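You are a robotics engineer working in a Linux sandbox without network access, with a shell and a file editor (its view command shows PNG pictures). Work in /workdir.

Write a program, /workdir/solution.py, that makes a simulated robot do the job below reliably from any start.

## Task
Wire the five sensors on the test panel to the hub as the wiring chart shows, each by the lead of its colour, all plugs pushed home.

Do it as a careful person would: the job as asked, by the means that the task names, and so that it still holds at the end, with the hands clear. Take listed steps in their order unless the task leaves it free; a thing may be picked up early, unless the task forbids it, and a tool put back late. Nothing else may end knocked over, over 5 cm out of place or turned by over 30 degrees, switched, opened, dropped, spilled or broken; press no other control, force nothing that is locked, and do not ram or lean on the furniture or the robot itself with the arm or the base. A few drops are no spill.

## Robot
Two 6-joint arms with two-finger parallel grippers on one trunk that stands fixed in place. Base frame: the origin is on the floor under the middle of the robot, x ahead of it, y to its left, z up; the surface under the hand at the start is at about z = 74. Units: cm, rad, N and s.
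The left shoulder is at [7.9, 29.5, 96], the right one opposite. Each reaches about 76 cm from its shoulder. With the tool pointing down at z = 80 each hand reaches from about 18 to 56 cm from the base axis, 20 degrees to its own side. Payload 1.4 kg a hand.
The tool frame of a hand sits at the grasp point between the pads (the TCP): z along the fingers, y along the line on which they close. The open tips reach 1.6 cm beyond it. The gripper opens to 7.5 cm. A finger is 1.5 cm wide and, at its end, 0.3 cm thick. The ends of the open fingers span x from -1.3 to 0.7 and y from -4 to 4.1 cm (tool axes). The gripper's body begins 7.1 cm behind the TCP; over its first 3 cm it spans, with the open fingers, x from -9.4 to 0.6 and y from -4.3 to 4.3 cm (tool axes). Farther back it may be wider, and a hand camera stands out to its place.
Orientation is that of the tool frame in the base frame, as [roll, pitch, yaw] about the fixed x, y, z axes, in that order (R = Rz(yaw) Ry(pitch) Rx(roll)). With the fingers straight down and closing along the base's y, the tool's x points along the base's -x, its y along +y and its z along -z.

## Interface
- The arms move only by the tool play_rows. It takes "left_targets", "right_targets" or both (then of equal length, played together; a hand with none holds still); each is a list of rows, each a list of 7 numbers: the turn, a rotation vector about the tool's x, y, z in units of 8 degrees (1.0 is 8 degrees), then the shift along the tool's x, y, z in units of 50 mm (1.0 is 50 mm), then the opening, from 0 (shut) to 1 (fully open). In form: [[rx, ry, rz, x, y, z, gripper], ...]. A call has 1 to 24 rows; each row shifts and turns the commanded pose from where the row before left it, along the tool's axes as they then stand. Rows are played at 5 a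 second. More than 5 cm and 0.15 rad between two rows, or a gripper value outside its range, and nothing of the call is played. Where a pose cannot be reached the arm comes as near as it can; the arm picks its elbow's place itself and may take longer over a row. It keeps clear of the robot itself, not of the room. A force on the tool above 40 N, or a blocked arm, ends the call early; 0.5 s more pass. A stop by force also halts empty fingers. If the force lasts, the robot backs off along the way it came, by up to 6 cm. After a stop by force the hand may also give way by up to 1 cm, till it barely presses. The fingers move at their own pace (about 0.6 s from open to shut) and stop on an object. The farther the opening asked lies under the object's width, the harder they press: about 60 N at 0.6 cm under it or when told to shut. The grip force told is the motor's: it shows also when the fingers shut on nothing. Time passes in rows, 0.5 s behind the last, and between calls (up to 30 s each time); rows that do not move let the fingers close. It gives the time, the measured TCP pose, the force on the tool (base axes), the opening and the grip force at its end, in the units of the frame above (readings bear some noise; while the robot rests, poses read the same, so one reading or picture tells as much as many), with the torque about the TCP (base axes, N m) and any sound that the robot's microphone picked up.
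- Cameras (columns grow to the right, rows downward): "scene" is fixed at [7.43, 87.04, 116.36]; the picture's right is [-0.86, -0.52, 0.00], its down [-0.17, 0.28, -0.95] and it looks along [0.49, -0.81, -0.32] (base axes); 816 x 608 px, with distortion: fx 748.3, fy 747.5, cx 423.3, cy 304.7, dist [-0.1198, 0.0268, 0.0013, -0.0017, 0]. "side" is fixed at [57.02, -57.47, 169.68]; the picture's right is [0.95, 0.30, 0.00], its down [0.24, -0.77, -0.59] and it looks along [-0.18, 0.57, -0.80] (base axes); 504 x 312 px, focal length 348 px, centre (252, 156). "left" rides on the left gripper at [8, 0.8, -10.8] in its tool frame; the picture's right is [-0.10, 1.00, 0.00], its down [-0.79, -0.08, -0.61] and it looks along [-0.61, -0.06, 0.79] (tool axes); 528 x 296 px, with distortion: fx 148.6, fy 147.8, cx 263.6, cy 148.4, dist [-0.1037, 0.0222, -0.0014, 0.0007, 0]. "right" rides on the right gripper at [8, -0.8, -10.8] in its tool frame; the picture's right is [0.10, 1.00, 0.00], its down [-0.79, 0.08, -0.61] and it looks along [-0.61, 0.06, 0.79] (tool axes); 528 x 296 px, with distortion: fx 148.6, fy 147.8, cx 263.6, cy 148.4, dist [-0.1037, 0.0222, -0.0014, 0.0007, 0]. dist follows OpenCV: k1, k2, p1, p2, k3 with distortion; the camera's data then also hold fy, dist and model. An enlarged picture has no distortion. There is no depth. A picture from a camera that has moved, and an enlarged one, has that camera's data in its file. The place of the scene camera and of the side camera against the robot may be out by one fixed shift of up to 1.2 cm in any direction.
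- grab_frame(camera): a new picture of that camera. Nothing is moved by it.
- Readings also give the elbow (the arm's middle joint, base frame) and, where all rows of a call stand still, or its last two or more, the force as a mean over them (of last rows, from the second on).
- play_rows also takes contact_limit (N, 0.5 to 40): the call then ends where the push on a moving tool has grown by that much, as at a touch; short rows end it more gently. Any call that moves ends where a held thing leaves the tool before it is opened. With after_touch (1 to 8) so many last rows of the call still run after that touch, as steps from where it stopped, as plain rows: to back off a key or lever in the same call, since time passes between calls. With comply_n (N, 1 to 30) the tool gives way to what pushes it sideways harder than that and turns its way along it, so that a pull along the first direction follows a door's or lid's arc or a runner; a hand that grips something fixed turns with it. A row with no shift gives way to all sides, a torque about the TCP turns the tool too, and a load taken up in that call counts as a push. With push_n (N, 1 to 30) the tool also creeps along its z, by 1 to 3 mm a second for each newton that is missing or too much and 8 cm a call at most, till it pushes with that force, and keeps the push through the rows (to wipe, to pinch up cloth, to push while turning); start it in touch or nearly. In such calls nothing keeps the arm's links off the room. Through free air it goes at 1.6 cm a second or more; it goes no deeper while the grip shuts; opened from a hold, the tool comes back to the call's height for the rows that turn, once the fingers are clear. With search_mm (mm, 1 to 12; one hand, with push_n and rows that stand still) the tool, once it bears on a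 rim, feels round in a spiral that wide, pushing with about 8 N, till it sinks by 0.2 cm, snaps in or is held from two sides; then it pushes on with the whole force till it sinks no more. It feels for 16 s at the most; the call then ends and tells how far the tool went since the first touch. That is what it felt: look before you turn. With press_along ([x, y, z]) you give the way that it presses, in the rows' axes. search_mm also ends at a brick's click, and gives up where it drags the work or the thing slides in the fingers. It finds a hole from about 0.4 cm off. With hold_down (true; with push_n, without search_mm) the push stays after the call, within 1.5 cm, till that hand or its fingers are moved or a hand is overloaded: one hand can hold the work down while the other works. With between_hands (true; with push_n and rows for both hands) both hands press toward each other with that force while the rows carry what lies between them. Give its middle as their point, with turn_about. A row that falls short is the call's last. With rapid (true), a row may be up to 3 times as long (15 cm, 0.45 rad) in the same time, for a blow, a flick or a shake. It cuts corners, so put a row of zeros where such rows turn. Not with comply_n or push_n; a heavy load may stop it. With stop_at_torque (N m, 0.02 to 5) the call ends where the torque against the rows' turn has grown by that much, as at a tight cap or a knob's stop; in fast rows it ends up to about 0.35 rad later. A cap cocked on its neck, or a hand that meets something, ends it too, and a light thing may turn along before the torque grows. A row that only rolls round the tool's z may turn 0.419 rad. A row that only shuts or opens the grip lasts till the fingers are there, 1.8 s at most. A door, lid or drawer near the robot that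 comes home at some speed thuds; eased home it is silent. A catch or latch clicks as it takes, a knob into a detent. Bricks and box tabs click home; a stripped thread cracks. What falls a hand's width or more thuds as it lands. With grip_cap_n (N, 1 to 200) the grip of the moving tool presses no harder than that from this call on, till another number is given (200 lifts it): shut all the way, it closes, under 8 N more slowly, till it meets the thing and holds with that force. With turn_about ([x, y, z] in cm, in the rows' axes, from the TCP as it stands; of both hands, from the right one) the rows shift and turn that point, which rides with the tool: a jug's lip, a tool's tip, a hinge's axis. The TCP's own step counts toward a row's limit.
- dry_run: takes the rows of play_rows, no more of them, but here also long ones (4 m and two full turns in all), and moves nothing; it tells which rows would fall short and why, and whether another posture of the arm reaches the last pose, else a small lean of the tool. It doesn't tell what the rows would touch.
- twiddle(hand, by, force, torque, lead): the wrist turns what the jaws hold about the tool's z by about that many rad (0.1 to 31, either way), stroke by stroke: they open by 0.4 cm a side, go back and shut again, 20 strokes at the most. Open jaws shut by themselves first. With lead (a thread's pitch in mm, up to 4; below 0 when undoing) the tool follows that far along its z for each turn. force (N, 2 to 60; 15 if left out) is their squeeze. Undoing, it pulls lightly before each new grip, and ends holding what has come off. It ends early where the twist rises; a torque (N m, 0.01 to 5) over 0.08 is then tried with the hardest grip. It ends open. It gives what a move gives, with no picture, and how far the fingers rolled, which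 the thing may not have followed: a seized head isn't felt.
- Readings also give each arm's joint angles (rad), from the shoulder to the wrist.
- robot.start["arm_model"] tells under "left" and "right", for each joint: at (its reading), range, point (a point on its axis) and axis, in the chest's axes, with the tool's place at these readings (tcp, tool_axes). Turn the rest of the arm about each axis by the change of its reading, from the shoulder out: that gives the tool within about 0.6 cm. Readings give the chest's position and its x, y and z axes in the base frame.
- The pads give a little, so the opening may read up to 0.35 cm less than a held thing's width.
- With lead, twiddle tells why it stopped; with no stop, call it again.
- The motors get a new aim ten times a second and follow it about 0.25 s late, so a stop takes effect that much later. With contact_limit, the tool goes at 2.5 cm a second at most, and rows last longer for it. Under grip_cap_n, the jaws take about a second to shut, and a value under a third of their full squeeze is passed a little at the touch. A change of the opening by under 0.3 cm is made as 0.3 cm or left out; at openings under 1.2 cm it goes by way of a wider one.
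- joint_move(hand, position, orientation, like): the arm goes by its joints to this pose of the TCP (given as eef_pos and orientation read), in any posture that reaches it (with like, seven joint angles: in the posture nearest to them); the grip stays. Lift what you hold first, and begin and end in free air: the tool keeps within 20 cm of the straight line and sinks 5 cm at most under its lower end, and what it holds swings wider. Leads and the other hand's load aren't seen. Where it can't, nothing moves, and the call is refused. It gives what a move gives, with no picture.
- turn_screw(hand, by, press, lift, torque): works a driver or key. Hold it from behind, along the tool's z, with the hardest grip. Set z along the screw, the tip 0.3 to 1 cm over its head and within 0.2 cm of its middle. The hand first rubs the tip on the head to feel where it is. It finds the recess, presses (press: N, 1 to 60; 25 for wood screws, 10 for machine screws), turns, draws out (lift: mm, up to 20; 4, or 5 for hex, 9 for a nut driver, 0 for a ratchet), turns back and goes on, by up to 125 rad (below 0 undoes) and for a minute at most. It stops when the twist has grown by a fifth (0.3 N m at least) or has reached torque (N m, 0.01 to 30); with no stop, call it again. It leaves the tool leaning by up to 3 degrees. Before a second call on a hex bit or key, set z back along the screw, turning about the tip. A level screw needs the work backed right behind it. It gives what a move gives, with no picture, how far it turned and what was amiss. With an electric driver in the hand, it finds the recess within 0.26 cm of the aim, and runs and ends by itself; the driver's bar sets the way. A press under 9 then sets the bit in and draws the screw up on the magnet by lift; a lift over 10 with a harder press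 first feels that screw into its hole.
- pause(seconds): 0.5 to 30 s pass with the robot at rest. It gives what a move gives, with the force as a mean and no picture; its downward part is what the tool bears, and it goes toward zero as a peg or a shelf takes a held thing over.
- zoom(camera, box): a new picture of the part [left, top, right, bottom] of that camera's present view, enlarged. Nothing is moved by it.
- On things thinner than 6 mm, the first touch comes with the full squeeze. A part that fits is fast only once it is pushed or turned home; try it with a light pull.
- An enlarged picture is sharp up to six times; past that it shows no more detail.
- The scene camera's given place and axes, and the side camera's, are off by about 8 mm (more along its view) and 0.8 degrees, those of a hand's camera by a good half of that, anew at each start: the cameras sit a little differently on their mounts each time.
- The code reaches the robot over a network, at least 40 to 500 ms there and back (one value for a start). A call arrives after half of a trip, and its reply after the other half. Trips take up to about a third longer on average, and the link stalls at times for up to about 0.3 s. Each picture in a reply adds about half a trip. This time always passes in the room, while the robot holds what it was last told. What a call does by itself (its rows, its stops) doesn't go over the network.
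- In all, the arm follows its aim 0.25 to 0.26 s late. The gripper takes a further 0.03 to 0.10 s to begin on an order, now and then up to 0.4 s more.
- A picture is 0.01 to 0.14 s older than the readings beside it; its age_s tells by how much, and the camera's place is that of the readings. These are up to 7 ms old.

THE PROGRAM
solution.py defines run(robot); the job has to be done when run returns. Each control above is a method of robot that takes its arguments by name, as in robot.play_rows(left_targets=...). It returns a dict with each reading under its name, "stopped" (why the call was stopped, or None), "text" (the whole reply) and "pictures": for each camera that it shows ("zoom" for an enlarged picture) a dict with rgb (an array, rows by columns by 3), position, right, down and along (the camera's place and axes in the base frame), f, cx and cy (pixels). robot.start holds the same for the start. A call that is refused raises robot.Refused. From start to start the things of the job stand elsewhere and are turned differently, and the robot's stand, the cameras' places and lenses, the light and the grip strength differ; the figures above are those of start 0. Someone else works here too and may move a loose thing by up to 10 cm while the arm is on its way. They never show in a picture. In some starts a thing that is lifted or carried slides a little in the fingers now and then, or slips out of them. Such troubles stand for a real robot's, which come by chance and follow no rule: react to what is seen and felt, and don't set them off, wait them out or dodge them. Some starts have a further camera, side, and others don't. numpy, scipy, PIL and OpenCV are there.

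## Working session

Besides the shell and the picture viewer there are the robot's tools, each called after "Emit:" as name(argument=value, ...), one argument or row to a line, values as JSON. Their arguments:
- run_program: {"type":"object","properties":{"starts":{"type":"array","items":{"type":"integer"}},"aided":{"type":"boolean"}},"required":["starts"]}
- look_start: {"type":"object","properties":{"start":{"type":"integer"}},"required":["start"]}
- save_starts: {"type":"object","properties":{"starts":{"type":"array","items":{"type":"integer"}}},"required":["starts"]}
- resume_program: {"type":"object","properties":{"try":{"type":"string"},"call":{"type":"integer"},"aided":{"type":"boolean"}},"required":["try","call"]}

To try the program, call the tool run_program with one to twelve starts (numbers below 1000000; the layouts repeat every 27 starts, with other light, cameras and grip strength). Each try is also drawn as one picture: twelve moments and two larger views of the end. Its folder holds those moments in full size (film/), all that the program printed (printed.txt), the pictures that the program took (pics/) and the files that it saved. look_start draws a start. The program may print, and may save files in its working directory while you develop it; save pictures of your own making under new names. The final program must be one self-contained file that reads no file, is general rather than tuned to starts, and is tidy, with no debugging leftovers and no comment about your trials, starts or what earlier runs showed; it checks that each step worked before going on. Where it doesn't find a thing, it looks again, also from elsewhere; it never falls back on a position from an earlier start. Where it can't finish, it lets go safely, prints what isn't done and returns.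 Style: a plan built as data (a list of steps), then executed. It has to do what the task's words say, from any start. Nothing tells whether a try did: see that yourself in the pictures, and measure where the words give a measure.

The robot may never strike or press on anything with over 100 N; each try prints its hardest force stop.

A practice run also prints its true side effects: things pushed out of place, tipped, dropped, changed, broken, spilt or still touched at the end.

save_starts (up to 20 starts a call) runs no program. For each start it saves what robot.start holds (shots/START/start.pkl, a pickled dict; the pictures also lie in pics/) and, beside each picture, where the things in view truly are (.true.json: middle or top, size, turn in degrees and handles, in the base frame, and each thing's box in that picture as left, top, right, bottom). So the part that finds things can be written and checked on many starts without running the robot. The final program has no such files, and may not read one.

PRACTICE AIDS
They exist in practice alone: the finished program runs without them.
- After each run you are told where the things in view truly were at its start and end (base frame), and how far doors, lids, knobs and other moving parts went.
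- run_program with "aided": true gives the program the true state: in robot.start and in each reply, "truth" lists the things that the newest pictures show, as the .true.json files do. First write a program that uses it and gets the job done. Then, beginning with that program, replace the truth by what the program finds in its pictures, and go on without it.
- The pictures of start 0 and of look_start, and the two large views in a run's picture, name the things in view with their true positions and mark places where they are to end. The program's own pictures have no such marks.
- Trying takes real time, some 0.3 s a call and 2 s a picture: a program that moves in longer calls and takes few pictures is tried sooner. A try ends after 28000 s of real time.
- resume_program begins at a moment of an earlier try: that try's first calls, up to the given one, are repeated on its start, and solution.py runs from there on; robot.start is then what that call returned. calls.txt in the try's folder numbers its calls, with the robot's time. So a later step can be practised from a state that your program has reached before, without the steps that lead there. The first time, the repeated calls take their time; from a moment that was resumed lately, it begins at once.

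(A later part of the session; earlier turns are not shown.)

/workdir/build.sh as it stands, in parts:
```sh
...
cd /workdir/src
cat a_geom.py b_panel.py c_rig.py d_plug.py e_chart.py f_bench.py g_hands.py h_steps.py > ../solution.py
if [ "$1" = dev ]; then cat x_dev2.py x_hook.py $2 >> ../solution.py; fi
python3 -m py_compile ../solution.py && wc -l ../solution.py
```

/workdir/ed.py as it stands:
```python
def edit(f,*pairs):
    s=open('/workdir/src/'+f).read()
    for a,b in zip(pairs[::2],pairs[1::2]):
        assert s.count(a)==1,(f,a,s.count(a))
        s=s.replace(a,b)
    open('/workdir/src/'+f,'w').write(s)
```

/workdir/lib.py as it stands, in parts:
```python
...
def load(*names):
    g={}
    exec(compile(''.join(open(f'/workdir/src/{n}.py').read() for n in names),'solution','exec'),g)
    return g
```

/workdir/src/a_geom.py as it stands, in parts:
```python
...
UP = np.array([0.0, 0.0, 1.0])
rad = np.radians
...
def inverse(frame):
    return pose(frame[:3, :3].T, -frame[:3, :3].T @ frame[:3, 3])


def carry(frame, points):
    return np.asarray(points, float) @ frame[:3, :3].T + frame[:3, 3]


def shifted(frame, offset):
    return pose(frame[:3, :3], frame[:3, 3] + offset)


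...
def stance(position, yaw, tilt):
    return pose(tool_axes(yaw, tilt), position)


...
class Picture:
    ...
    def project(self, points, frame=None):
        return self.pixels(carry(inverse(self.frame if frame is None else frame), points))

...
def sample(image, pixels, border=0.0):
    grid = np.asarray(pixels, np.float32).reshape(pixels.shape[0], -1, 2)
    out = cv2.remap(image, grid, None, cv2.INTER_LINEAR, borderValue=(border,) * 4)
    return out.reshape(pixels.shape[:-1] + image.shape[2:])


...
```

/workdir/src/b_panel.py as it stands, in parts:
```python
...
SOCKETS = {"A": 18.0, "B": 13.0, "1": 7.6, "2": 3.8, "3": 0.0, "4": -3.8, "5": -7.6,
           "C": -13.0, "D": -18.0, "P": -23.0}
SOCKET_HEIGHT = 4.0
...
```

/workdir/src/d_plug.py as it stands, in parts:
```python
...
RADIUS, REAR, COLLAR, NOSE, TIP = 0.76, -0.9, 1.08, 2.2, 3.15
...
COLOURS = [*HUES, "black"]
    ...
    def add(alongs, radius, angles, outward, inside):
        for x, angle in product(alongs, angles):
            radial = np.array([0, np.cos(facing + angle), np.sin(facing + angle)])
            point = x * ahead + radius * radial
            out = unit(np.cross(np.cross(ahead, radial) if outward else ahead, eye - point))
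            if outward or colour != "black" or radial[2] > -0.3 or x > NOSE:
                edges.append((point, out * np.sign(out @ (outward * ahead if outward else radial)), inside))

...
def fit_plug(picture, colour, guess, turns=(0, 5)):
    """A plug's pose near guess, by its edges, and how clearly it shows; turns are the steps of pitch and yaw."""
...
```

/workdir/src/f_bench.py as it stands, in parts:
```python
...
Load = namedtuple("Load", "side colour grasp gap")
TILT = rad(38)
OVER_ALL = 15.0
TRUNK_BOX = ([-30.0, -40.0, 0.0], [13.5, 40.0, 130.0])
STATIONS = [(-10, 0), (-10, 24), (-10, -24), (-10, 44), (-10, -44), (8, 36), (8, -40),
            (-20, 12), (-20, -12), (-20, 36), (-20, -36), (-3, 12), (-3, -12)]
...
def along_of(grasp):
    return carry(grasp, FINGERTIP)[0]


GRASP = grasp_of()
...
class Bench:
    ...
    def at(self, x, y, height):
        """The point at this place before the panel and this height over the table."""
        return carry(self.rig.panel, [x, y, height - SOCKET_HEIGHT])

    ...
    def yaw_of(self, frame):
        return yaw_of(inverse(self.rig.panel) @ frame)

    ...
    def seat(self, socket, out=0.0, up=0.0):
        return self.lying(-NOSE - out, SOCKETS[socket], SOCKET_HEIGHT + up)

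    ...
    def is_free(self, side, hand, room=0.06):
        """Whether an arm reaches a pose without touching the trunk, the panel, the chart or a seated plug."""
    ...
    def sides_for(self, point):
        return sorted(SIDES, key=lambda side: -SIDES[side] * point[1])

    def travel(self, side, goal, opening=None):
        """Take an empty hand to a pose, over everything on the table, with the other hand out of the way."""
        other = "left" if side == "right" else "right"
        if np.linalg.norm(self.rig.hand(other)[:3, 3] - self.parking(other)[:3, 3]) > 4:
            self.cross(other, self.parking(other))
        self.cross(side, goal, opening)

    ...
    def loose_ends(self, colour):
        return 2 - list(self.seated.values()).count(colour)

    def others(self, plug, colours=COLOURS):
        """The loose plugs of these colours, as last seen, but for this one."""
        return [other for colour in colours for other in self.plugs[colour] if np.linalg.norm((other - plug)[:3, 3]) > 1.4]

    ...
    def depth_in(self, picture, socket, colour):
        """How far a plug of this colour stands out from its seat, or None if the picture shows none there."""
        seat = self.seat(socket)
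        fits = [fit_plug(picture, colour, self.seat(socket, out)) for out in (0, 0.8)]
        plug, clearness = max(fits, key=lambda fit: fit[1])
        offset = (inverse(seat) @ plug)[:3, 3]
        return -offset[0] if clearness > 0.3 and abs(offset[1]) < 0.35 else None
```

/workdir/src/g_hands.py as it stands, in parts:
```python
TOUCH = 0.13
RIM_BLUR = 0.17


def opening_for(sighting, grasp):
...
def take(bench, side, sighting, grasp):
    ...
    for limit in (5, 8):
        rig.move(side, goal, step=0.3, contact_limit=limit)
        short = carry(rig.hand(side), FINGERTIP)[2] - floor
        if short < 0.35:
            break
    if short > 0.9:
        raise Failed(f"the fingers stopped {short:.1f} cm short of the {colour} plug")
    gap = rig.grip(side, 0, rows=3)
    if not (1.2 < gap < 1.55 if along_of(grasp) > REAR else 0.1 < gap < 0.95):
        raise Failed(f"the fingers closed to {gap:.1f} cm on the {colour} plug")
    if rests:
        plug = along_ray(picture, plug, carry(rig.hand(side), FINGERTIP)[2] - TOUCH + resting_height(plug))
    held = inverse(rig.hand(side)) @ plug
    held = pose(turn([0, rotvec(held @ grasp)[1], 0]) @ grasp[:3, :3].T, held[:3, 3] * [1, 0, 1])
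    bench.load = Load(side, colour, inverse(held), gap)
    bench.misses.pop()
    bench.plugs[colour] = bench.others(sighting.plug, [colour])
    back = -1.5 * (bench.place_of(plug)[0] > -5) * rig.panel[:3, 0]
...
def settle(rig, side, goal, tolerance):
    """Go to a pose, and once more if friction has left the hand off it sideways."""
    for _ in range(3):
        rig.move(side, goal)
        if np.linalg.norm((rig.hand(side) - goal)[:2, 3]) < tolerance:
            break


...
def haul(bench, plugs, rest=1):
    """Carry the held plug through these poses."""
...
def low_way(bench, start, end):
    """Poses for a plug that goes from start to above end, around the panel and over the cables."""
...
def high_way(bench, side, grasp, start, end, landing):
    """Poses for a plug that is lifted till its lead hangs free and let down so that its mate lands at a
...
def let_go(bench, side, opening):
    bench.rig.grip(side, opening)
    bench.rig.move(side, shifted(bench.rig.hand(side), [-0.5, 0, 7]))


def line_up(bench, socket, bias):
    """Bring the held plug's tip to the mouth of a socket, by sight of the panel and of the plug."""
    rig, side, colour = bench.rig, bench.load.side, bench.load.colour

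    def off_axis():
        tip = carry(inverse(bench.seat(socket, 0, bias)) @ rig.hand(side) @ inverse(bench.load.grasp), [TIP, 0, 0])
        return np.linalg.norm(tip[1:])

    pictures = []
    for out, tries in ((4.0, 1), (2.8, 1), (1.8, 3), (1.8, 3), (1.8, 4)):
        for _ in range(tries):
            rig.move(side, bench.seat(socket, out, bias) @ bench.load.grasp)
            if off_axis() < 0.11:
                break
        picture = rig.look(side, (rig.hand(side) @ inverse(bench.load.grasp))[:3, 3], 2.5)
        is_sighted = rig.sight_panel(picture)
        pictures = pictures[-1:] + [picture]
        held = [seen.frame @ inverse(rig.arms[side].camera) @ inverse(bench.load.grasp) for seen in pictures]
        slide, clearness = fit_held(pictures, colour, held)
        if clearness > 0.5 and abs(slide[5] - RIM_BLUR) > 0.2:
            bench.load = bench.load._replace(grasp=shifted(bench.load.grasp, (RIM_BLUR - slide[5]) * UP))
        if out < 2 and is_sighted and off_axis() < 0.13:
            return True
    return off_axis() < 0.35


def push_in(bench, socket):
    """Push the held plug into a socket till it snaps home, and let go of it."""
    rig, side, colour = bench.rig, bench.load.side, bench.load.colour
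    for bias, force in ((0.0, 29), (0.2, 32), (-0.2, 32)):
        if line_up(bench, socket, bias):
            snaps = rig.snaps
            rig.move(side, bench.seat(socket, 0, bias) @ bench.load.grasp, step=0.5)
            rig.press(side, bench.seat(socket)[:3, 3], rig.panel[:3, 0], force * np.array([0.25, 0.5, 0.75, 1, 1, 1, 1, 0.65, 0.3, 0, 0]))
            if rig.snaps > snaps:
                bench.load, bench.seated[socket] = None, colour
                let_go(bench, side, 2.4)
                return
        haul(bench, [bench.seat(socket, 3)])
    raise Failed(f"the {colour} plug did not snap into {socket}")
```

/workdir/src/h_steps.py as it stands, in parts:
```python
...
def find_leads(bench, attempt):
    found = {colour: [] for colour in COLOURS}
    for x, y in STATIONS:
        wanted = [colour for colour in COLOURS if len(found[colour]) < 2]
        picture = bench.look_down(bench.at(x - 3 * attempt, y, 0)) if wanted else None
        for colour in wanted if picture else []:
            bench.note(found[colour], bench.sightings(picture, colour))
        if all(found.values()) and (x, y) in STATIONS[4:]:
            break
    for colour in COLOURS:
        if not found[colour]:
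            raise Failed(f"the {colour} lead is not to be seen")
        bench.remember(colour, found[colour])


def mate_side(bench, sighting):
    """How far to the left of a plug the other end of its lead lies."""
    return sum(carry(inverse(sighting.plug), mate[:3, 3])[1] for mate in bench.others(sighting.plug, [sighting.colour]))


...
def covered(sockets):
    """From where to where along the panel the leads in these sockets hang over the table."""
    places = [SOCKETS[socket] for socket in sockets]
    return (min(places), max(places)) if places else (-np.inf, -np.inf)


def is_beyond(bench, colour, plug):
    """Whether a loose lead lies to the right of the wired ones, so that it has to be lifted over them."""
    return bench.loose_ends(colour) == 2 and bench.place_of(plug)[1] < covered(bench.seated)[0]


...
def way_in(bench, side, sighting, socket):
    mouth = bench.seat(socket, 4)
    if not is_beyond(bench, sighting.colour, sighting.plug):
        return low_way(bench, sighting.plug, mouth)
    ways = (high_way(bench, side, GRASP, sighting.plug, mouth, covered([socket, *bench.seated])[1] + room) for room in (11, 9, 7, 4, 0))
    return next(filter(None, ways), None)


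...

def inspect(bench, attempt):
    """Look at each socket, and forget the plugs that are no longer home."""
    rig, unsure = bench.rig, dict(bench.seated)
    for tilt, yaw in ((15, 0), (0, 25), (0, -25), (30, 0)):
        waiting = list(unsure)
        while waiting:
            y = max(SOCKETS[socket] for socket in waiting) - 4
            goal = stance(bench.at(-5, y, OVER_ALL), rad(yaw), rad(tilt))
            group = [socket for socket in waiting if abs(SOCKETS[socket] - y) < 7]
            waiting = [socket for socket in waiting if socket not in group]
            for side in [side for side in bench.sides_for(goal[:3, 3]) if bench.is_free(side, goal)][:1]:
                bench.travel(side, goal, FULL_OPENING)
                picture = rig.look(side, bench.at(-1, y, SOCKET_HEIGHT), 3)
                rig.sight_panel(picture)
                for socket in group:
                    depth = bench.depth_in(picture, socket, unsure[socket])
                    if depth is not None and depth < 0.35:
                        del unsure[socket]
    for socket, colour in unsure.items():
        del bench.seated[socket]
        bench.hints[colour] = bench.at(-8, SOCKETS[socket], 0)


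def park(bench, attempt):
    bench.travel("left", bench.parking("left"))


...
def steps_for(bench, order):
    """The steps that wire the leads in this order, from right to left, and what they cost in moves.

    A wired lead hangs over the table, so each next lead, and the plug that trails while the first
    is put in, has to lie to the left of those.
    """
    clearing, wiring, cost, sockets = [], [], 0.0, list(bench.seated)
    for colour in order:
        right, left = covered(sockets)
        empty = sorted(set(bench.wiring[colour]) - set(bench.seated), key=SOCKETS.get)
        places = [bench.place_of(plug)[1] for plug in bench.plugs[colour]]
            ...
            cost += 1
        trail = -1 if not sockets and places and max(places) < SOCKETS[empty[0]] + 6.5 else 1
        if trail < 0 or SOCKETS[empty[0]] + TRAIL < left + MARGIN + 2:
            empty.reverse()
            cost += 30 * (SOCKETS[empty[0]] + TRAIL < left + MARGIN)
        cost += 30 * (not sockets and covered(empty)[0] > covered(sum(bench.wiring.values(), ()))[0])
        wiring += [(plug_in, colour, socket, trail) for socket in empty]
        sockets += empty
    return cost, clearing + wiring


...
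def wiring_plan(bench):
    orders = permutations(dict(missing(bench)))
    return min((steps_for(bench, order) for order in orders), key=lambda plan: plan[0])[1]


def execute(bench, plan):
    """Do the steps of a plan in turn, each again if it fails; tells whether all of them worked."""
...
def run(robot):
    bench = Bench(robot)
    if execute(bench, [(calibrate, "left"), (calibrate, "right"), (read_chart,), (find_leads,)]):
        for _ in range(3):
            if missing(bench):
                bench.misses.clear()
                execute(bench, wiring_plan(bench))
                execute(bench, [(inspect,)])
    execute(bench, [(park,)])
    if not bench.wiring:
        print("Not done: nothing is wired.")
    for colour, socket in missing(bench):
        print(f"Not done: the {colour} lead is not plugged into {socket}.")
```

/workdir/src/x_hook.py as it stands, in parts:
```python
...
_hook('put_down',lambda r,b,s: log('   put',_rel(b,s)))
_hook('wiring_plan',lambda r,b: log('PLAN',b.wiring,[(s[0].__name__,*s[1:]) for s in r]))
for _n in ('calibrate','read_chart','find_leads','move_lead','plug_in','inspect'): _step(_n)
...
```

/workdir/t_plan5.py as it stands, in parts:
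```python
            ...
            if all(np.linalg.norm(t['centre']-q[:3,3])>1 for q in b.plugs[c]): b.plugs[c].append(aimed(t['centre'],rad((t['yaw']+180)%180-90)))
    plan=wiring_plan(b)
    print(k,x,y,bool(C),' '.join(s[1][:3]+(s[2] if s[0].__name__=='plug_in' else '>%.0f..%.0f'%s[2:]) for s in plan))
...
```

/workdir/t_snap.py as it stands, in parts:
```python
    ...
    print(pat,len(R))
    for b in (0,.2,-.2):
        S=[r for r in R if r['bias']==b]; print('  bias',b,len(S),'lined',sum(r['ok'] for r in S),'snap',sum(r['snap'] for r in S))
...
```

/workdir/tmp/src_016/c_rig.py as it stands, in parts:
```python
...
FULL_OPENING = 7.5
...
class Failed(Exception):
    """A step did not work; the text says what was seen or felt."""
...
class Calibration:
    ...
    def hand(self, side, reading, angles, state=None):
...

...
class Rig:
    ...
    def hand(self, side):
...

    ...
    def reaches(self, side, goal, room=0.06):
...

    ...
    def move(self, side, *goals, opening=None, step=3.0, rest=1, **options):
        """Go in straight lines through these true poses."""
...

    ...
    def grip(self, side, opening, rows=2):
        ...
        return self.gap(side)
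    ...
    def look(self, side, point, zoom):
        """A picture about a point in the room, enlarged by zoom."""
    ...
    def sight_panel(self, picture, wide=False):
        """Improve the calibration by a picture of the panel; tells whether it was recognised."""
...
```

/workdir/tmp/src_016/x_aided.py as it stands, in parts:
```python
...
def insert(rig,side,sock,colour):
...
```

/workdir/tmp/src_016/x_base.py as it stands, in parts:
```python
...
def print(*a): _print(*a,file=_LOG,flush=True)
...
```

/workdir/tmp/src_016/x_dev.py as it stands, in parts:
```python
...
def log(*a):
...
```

View /workdir/tmp/a.png

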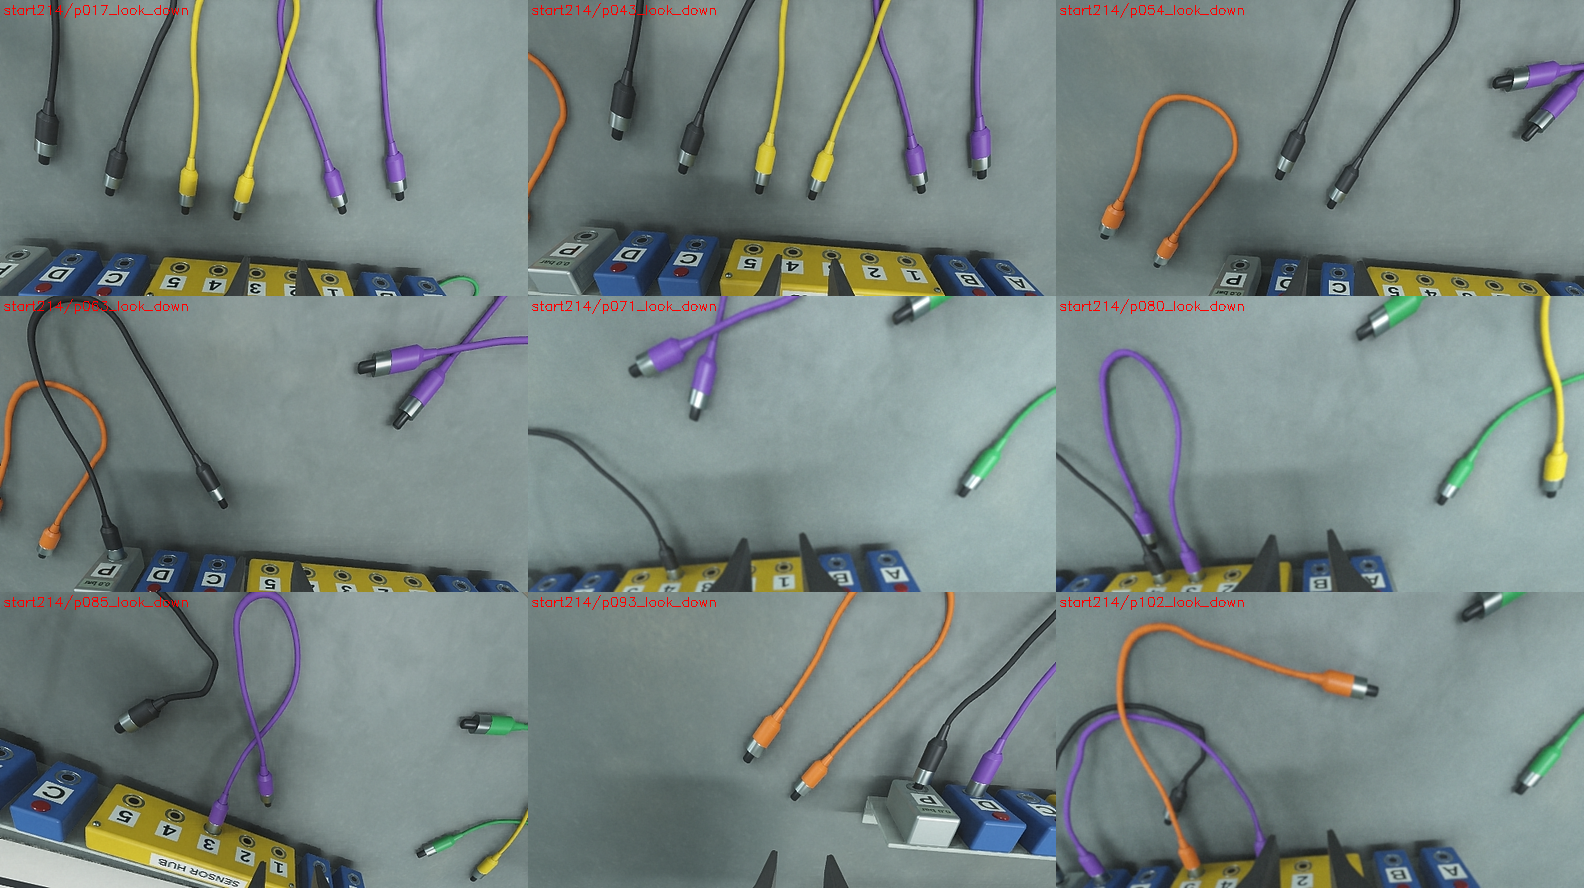

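```bash
cd /workdir && cat > t_mate.py <<'E'
import re,glob,sys,ast
S=dict(A=18,B=13,C=-13,D=-18,P=-23,**{'1':7.6,'2':3.8,'3':0,'4':-3.8,'5':-7.6})
rows=[]
for f in sorted(sum([glob.glob(f'runs/{p}/out.txt') for p in sys.argv[1:]],[])):
    t=open(f).read(); secs=re.split(r'\n== ',t); seated=[]; prev=None
    for s in secs:
        w=s.split()
        if w[0]!='plug_in': continue
        c,k=w[1],w[2]; saw=[ast.literal_eval(m) for m in re.findall(r'saw \d+ \w+ (\[.*\])',s)]
        if not saw: continue
        if prev and prev[0]==c and prev[1]!=k:
            left=max([S[x] for x in seated[:-1]],default=-99)
            m=saw[0][0]
            rows.append((round(m[0][1]-max(left,S[prev[1]]),1),f.split('/')[1],c,prev[1],'left',left,[(p[0][:2],p[1]) for p in prev[2]],'->',m[0][:2],m[1]))
        prev=(c,k,saw[-1]); 
        if 'FAILED' not in s: seated.append(k)
rows.sort()
for r in rows:
    if r[5]>-90: print(*r)
E
python3 t_mate.py '019*' '020*' '021*' | awk 'NR<=32 || NR%12==0' | cut -c1-170; python3 t_mate.py '019*' '020*' '021*' | wc -l
```

```text
-5.5 021_start133 purple 3 left -3.8 [([-18.0, 0.6], -83), ([-15.9, 2.5], -38)] -> [-6.3, -5.5] -15
-4.7 021_start214 purple 3 left -3.8 [([-18.1, 0.7], -76), ([-16.7, 3.1], -31)] -> [-5.4, -4.7] -7
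-3.1 020_start133 purple 3 left -3.8 [([-17.6, 1.8], -76), ([-14.6, 1.3], -89)] -> [-5.7, -3.1] -62
4.1 020_start127 orange 5 left 0 [([-9.6, -30.9], -7), ([-10.3, -36.4], -8)] -> [-17.3, 4.1] 78
4.3 021_start194 purple 3 left -3.8 [([-8.0, 13.9], -3), ([-7.2, 10.3], 5)] -> [-8.1, 4.3] 69
5.7 021_start205 orange 5 left 0 [([7.7, -32.8], -6), ([7.1, -38.3], -6)] -> [-12.1, 5.7] 58
6.0 020_start132 orange 5 left 0 [([3.6, -35.0], 27), ([6.1, -40.0], 27)] -> [-19.9, 6.0] 88
6.4 019_start12 orange 5 left 0 [([-6.3, -27.0], -28), ([-8.8, -32.0], -27)] -> [-14.9, 6.4] 64
6.5 019_start0 orange 5 left 0 [([-3.3, -39.2], -2), ([-3.1, -33.6], -3)] -> [-18.3, 6.5] 84
6.5 020_start127 purple 3 left -3.8 [([-9.1, 5.1], 46), ([-13.7, 7.4], 99)] -> [-9.9, 6.5] 100
6.6 019_start9 orange 5 left 0 [([-7.4, -29.2], 6), ([-6.7, -34.7], 7)] -> [-16.9, 6.6] 74
6.7 020_start121 orange 5 left 0 [([-0.5, -36.7], -32), ([2.5, -31.9], -32)] -> [-14.3, 6.7] 64
7.0 019_start17 orange 5 left 0 [([-7.9, -31.3], 13), ([-7.7, -38.7], 1)] -> [-16.0, 7.0] 72
7.3 020_start123 orange 5 left 0 [([-11.1, -34.0], -6), ([-10.6, -28.4], -6)] -> [-17.0, 7.3] 74
7.4 019_start6 green 1 left 13 [([-4.2, 25.2], -21), ([-2.5, 30.6], -21)] -> [-7.7, 20.4] 38
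7.4 020_start131 orange 5 left 0 [([-11.0, -29.4], 29), ([-8.4, -34.4], 29)] -> [-14.2, 7.4] 66
7.7 019_start0 purple 3 left -3.8 [([-10.7, 13.4], 12), ([-10.9, 8.5], -35)] -> [-10.2, 7.7] 82
7.8 020_start118 orange 5 left 0 [([-9.8, -33.2], -20), ([-11.6, -38.5], -20)] -> [-14.6, 7.8] 68
7.9 020_start116 yellow A left 13 [([-8.6, 39.5], -7)] -> [-12.1, 25.9] 96
8.0 021_start191 orange 5 left 0 [([-0.1, -32.8], -1), ([-0.3, -38.3], 0)] -> [-9.4, 8.0] 52
8.1 021_start215 orange 5 left 0 [([-5.8, -29.8], -8), ([-6.7, -35.4], -8)] -> [-18.8, 8.1] 88
8.2 020_start128 orange 5 left 0 [([-5.1, -26.9], -33), ([-8.2, -31.5], -33)] -> [-14.6, 8.2] 72
8.2 021_start133 orange 5 left 0 [([-2.6, -36.3], -35), ([0.7, -31.7], -35)] -> [-16.5, 8.2] 79
8.2 021_start211 orange 5 left 0 [([-9.9, -31.7], 4), ([-7.9, -36.5], 7)] -> [-16.2, 8.2] 75
8.2 021_start214 orange 5 left 0 [([-2.7, -36.3], -36), ([0.5, -31.8], -36)] -> [-15.3, 8.2] 73
8.4 021_start190 purple 3 left -3.8 [([-5.3, 8.7], 4), ([-8.0, 1.1], -6)] -> [-5.4, 8.4] 16
8.5 021_start192 purple 3 left -3.8 [([-3.1, 9.5], -15), ([-4.6, 4.2], -15)] -> [-3.8, 8.5] 12
8.5 021_start196 orange 5 left 0 [([-3.0, -34.2], -15), ([-1.6, -28.8], -15)] -> [-13.5, 8.5] 66
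8.7 019_start6 orange 5 left 0 [([-3.0, -35.7], -24), ([-0.9, -30.5], -25)] -> [-17.8, 8.7] 81
8.7 020_start119 orange 5 left 0 [([-0.1, -36.1], 7), ([-1.0, -30.7], 8)] -> [-14.4, 8.7] 68
8.7 020_start123 purple 3 left -3.8 [([-9.7, 9.9], -28), ([-12.2, 4.8], -27)] -> [-8.6, 8.7] 33
8.8 019_start18 orange 5 left 0 [([-6.3, -27.0], -17), ([-7.8, -32.3], -17)] -> [-16.2, 8.8] 78
9.1 020_start127 green 1 left 13 [([-10.7, 19.9], -31), ([-7.9, 24.7], -30)] -> [-7.3, 22.1] 43
10.4 021_start205 green 1 left 13 [([-8.1, 24.8], -7), ([-7.3, 30.3], -8)] -> [-9.1, 23.4] 54
10.9 019_start18 green 1 left 13 [([-13.4, 22.6], -36), ([-10.3, 27.3], -36)] -> [-9.3, 23.9] 52
11.9 021_start193 purple 3 left -3.8 [([-5.0, 7.7], -6), ([-4.3, 13.2], -6)] -> [-4.9, 11.9] 28
13.8 021_start196 purple 3 left -3.8 [([-4.8, 10.0], -3), ([-4.6, 15.6], -3)] -> [-5.3, 13.8] 35
16.6 019_start9 yellow A left 13 [([-13.8, 35.6], -12), ([-15.5, 46.9], 18)] -> [-14.7, 34.6] 73
17.7 021_start194 yellow A left 13 [([-11.5, 43.2], 25), ([-7.7, 35.5], 10)] -> [-11.6, 35.7] 66
116
```

```bash
cd /workdir && cat > tmp/e1.py <<'E'
import sys; sys.path.insert(0,'/workdir')
from ed import edit
edit('g_hands.py',
'''    """Bring the held plug's tip to the mouth of a socket, by sight of the panel and of the plug."""
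    rig, side, colour = bench.rig, bench.load.side, bench.load.colour

    def off_axis():
        tip = carry(inverse(bench.seat(socket, 0, bias)) @ rig.hand(side) @ inverse(bench.load.grasp), [TIP, 0, 0])
        return np.linalg.norm(tip[1:])

    pictures = []
    for out, tries in ((4.0, 1), (2.8, 1), (1.8, 3), (1.8, 3), (1.8, 4)):
        for _ in range(tries):
            rig.move(side, bench.seat(socket, out, bias) @ bench.load.grasp)
            if off_axis() < 0.11:
                break
        picture = rig.look(side, (rig.hand(side) @ inverse(bench.load.grasp))[:3, 3], 2.5)
        is_sighted = rig.sight_panel(picture)
''',
'''    """Bring the held plug's tip up to a socket, with a look at the panel and the plug after each step forward."""
    rig, side, colour, pictures = bench.rig, bench.load.side, bench.load.colour, []
    for out in (4.2, 3.2, 2.4, 1.7):
        rig.move(side, bench.seat(socket, out, bias) @ bench.load.grasp)
        picture = rig.look(side, (rig.hand(side) @ inverse(bench.load.grasp))[:3, 3], 2.5)
        rig.sight_panel(picture)
''',
'''        if out < 2 and is_sighted and off_axis() < 0.13:
            return True
    return off_axis() < 0.35
''',
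'''    tip = carry(inverse(bench.seat(socket, 0, bias)) @ rig.hand(side) @ inverse(bench.load.grasp), [TIP, 0, 0])
    return np.linalg.norm(tip[1:]) < 0.35
''',
'((0.0, 29), (0.2, 32), (-0.2, 32))','((0.08, 29), (0.25, 32), (-0.1, 32))',
'''            rig.move(side, bench.seat(socket, 0, bias) @ bench.load.grasp, step=0.5)
''','''            rig.move(side, *[bench.seat(socket, out, bias) @ bench.load.grasp for out in (1.25, 0)], step=0.5)
''',
'''        haul(bench, [bench.seat(socket, 3)])
    raise Failed(f"the {colour} plug did not snap into {socket}")
''','''        haul(bench, [bench.seat(socket, out) for out in (2, 5)])
    raise Failed(f"the {colour} plug did not snap into {socket}")


def draw_out(bench, socket, depth):
    """Grip a plug that stands out from its socket, and pull it straight back."""
    rig, colour = bench.rig, bench.seated[socket]
    goal = bench.seat(socket, depth) @ GRASP
    side = max(bench.sides_for(goal[:3, 3]), key=lambda side: rig.reaches(side, goal, 0.1))
    bench.travel(side, shifted(goal, 7 * UP), 2.6)
    for height in (5, 2.3):
        rig.sight_panel(rig.look(side, goal[:3, 3], 2.5))
        settle(rig, side, shifted(bench.seat(socket, depth) @ GRASP, height * UP), 0.2)
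    rig.move(side, bench.seat(socket, depth) @ GRASP, step=0.3, contact_limit=10)
    gap = rig.grip(side, 0, rows=3)
    if not BODY_GAP[0] < gap < BODY_GAP[1]:
        raise Failed(f"the fingers closed to {gap:.1f} cm on the {colour} plug in {socket}")
    del bench.seated[socket]
    bench.load = Load(side, colour, GRASP, gap)
    haul(bench, [bench.seat(socket, out) for out in (2, 5)])
''',
'''    if not (1.2 < gap < 1.55 if along_of(grasp) > REAR else 0.1 < gap < 0.95):
''','''    least, most = BODY_GAP if along_of(grasp) > REAR else CABLE_GAP
    if not least < gap < most:
''',
'''RIM_BLUR = 0.17
''','''RIM_BLUR = 0.17
BODY_GAP, CABLE_GAP = (1.2, 1.55), (0.1, 0.95)
''')
edit('f_bench.py',
'''        seat = self.seat(socket)
        fits = [fit_plug(picture, colour, self.seat(socket, out)) for out in (0, 0.8)]
        plug, clearness = max(fits, key=lambda fit: fit[1])
        offset = (inverse(seat) @ plug)[:3, 3]
        return -offset[0] if clearness > 0.3 and abs(offset[1]) < 0.35 else None
''','''        across = carry(self.seat(socket), [[[NOSE, y, 0] for y in (-0.6, -0.15, 0, 0.15, 0.6)]])
        grey = sample(picture.smooth.max(2), picture.project(across))[0]
        is_open = grey[1:4].mean() < 0.7 * grey[::4].mean()
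        fits = [fit_plug(picture, colour, self.seat(socket, out)) for out in (0, 0.8)]
        plug, clearness = max(fits, key=lambda fit: fit[1])
        x, y, _ = (inverse(self.seat(socket)) @ plug)[:3, 3]
        if abs(x) < HOME:
            return -x if clearness > 0.25 and abs(y) < 0.3 and not is_open else None
        return -x if clearness > 0.4 and abs(y) < 0.4 and -1.3 < x < 0 else None
''',
'''OVER_ALL = 15.0
''','''OVER_ALL = 15.0
HOME = 0.33
''')
s=open('/workdir/src/h_steps.py').read()
a=s.index('def inspect('); b=s.index('def park(')
s=s[:a]+'''def seen_depths(bench):
    """How far each wired plug stands out from its seat, seen from above; sockets that show no plug are left out."""
    rig, depths = bench.rig, {}
    for tilt, yaw in ((15, 0), (0, 25), (0, -25), (30, 0)):
        waiting = [socket for socket in bench.seated if depths.get(socket, HOME) >= HOME]
        while waiting:
            y = max(max(SOCKETS[socket] for socket in waiting) - 4, -19)
            goal = stance(bench.at(-5, y, OVER_ALL), rad(yaw), rad(tilt))
            group = [socket for socket in waiting if abs(SOCKETS[socket] - y) < 7]
            waiting = [socket for socket in waiting if socket not in group]
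            for side in [side for side in bench.sides_for(goal[:3, 3]) if bench.is_free(side, goal)][:1]:
                bench.travel(side, goal, FULL_OPENING)
                picture = rig.look(side, bench.at(-1, y, SOCKET_HEIGHT), 3)
                for socket in group if rig.sight_panel(picture) else []:
                    if (depth := bench.depth_in(picture, socket, bench.seated[socket])) is not None:
                        depths[socket] = depth
    return depths


def inspect(bench, attempt):
    """Look at each socket; forget the plugs that have come out, and put in anew those that are not quite home."""
    for _ in range(3):
        depths = seen_depths(bench)
        for socket in [socket for socket in bench.seated if socket not in depths]:
            bench.hints[bench.seated.pop(socket)] = bench.at(-8, SOCKETS[socket], 0)
        proud = [socket for socket in depths if depths[socket] >= HOME]
        if not proud:
            return
        for socket in proud:
            draw_out(bench, socket, depths[socket])
            push_in(bench, socket)


'''+s[b:]
open('/workdir/src/h_steps.py','w').write(s)
edit('h_steps.py',
'''    found = {colour: [] for colour in COLOURS}
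    for x, y in STATIONS:
        wanted = [colour for colour in COLOURS if len(found[colour]) < 2]
''','''    found = {colour: [] for colour in COLOURS if bench.loose_ends(colour)}
    for x, y in STATIONS:
        wanted = [colour for colour in found if len(found[colour]) < bench.loose_ends(colour)]
''',
'''    for colour in COLOURS:
        if not found[colour]:
''','''    for colour in found:
        if not found[colour]:
''',
'''    mouth = bench.seat(socket, 4)
    if not is_beyond(bench, sighting.colour, sighting.plug):
        return low_way(bench, sighting.plug, mouth)
    ways = (high_way(bench, side, GRASP, sighting.plug, mouth, covered([socket, *bench.seated])[1] + room) for room in (11, 9, 7, 4, 0))
    return next(filter(None, ways), None)
''','''    """The way of a plug to a socket; its lead is lifted free if its mate would be dragged among the wired ones."""
    colour, plug, mouth, left = *sighting[:2], bench.seat(socket, 4), covered([socket, *bench.seated])[1]
    high = filter(None, (high_way(bench, side, GRASP, plug, mouth, left + room) for room in (11, 9, 7, 4, 0)))
    if is_beyond(bench, colour, plug):
        return next(high, None)
    is_askew = abs(bench.yaw_of(plug)) > rad(50) or (bench.others(plug, [colour]) and mate_side(bench, sighting) < 2)
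    low = low_way(bench, plug, mouth)
    return next(high, low) if bench.seated and bench.loose_ends(colour) == 2 and is_askew else low
''',
'''    """The steps that wire the leads in this order, from right to left, and what they cost in moves.
''','''    """The cost in moves of wiring the leads in this order, the steps that make room for it, and the steps that do it.
''',
'''    return cost, clearing + wiring
''','''    return cost, clearing, wiring
''',
'''key=lambda plan: plan[0])[1]
''','''key=lambda plan: plan[0])[1:]
''',
'''                execute(bench, wiring_plan(bench))
''','''                clearing, wiring = wiring_plan(bench)
                if clearing:
                    execute(bench, clearing + [(find_leads,)])
                    clearing, wiring = wiring_plan(bench)
                execute(bench, clearing + wiring)
''')
edit('x_hook.py',"for s in r]))","for s in r[0]+r[1]]))")
E
python3 tmp/e1.py && sed -i 's/plan=wiring_plan(b)/plan=sum(wiring_plan(b),[])/' t_plan5.py && sed -i 's/for b in (0,.2,-.2)/for b in (0,.2,-.2,.08,.25,-.1)/; s/r\[.bias.\]==0 and/r["bias"] in (0,.08) and/' t_snap.py && cat > src/x_stress.py <<'E'
_push=push_in
_DONE=set()
def push_in(bench,socket):
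    rig,side,colour=bench.rig,bench.load.side,bench.load.colour
    k=int(sum(rig.robot.start['left_eef_pos'])*100)
    half=['P','3','D','5','1','C','A','2','B','4'][k%10]; drop=['4','D','B','C','2'][k//10%5]
    if socket in (half,drop) and socket not in _DONE and line_up(bench,socket,0.08):
        _DONE.add(socket); log('   SABOTAGE',socket,'half' if socket==half else 'drop')
        if socket==half: rig.move(side,*[bench.seat(socket,o,.08)@bench.load.grasp for o in (1.25,0.1)],step=.5)
        bench.load,bench.seated[socket]=None,colour
        let_go(bench,side,2.4); return
    _push(bench,socket)
E
./build.sh dev x_stress.py && python3 t_plan5.py 25 24 | head -30
```

```text
1676 ../solution.py
25 48.9 -2.5 False gre>21..37 yel>36..51 blaP bla4 pur3 purD ora5 oraB gre1 greC yelA yel2
     take left [4] [16. 22.] way [[16, 22, 7], [16, 36, 11], [-10, 36, 37], [-5, 21, 37], [-5, 21, 28], [-10, 27, 12], [-8, 27, 7]]
24 48.9 -7.5 False yel>36..51 blaP bla4 pur3 purD ora5 oraB gre1 greC yelA yel2
```

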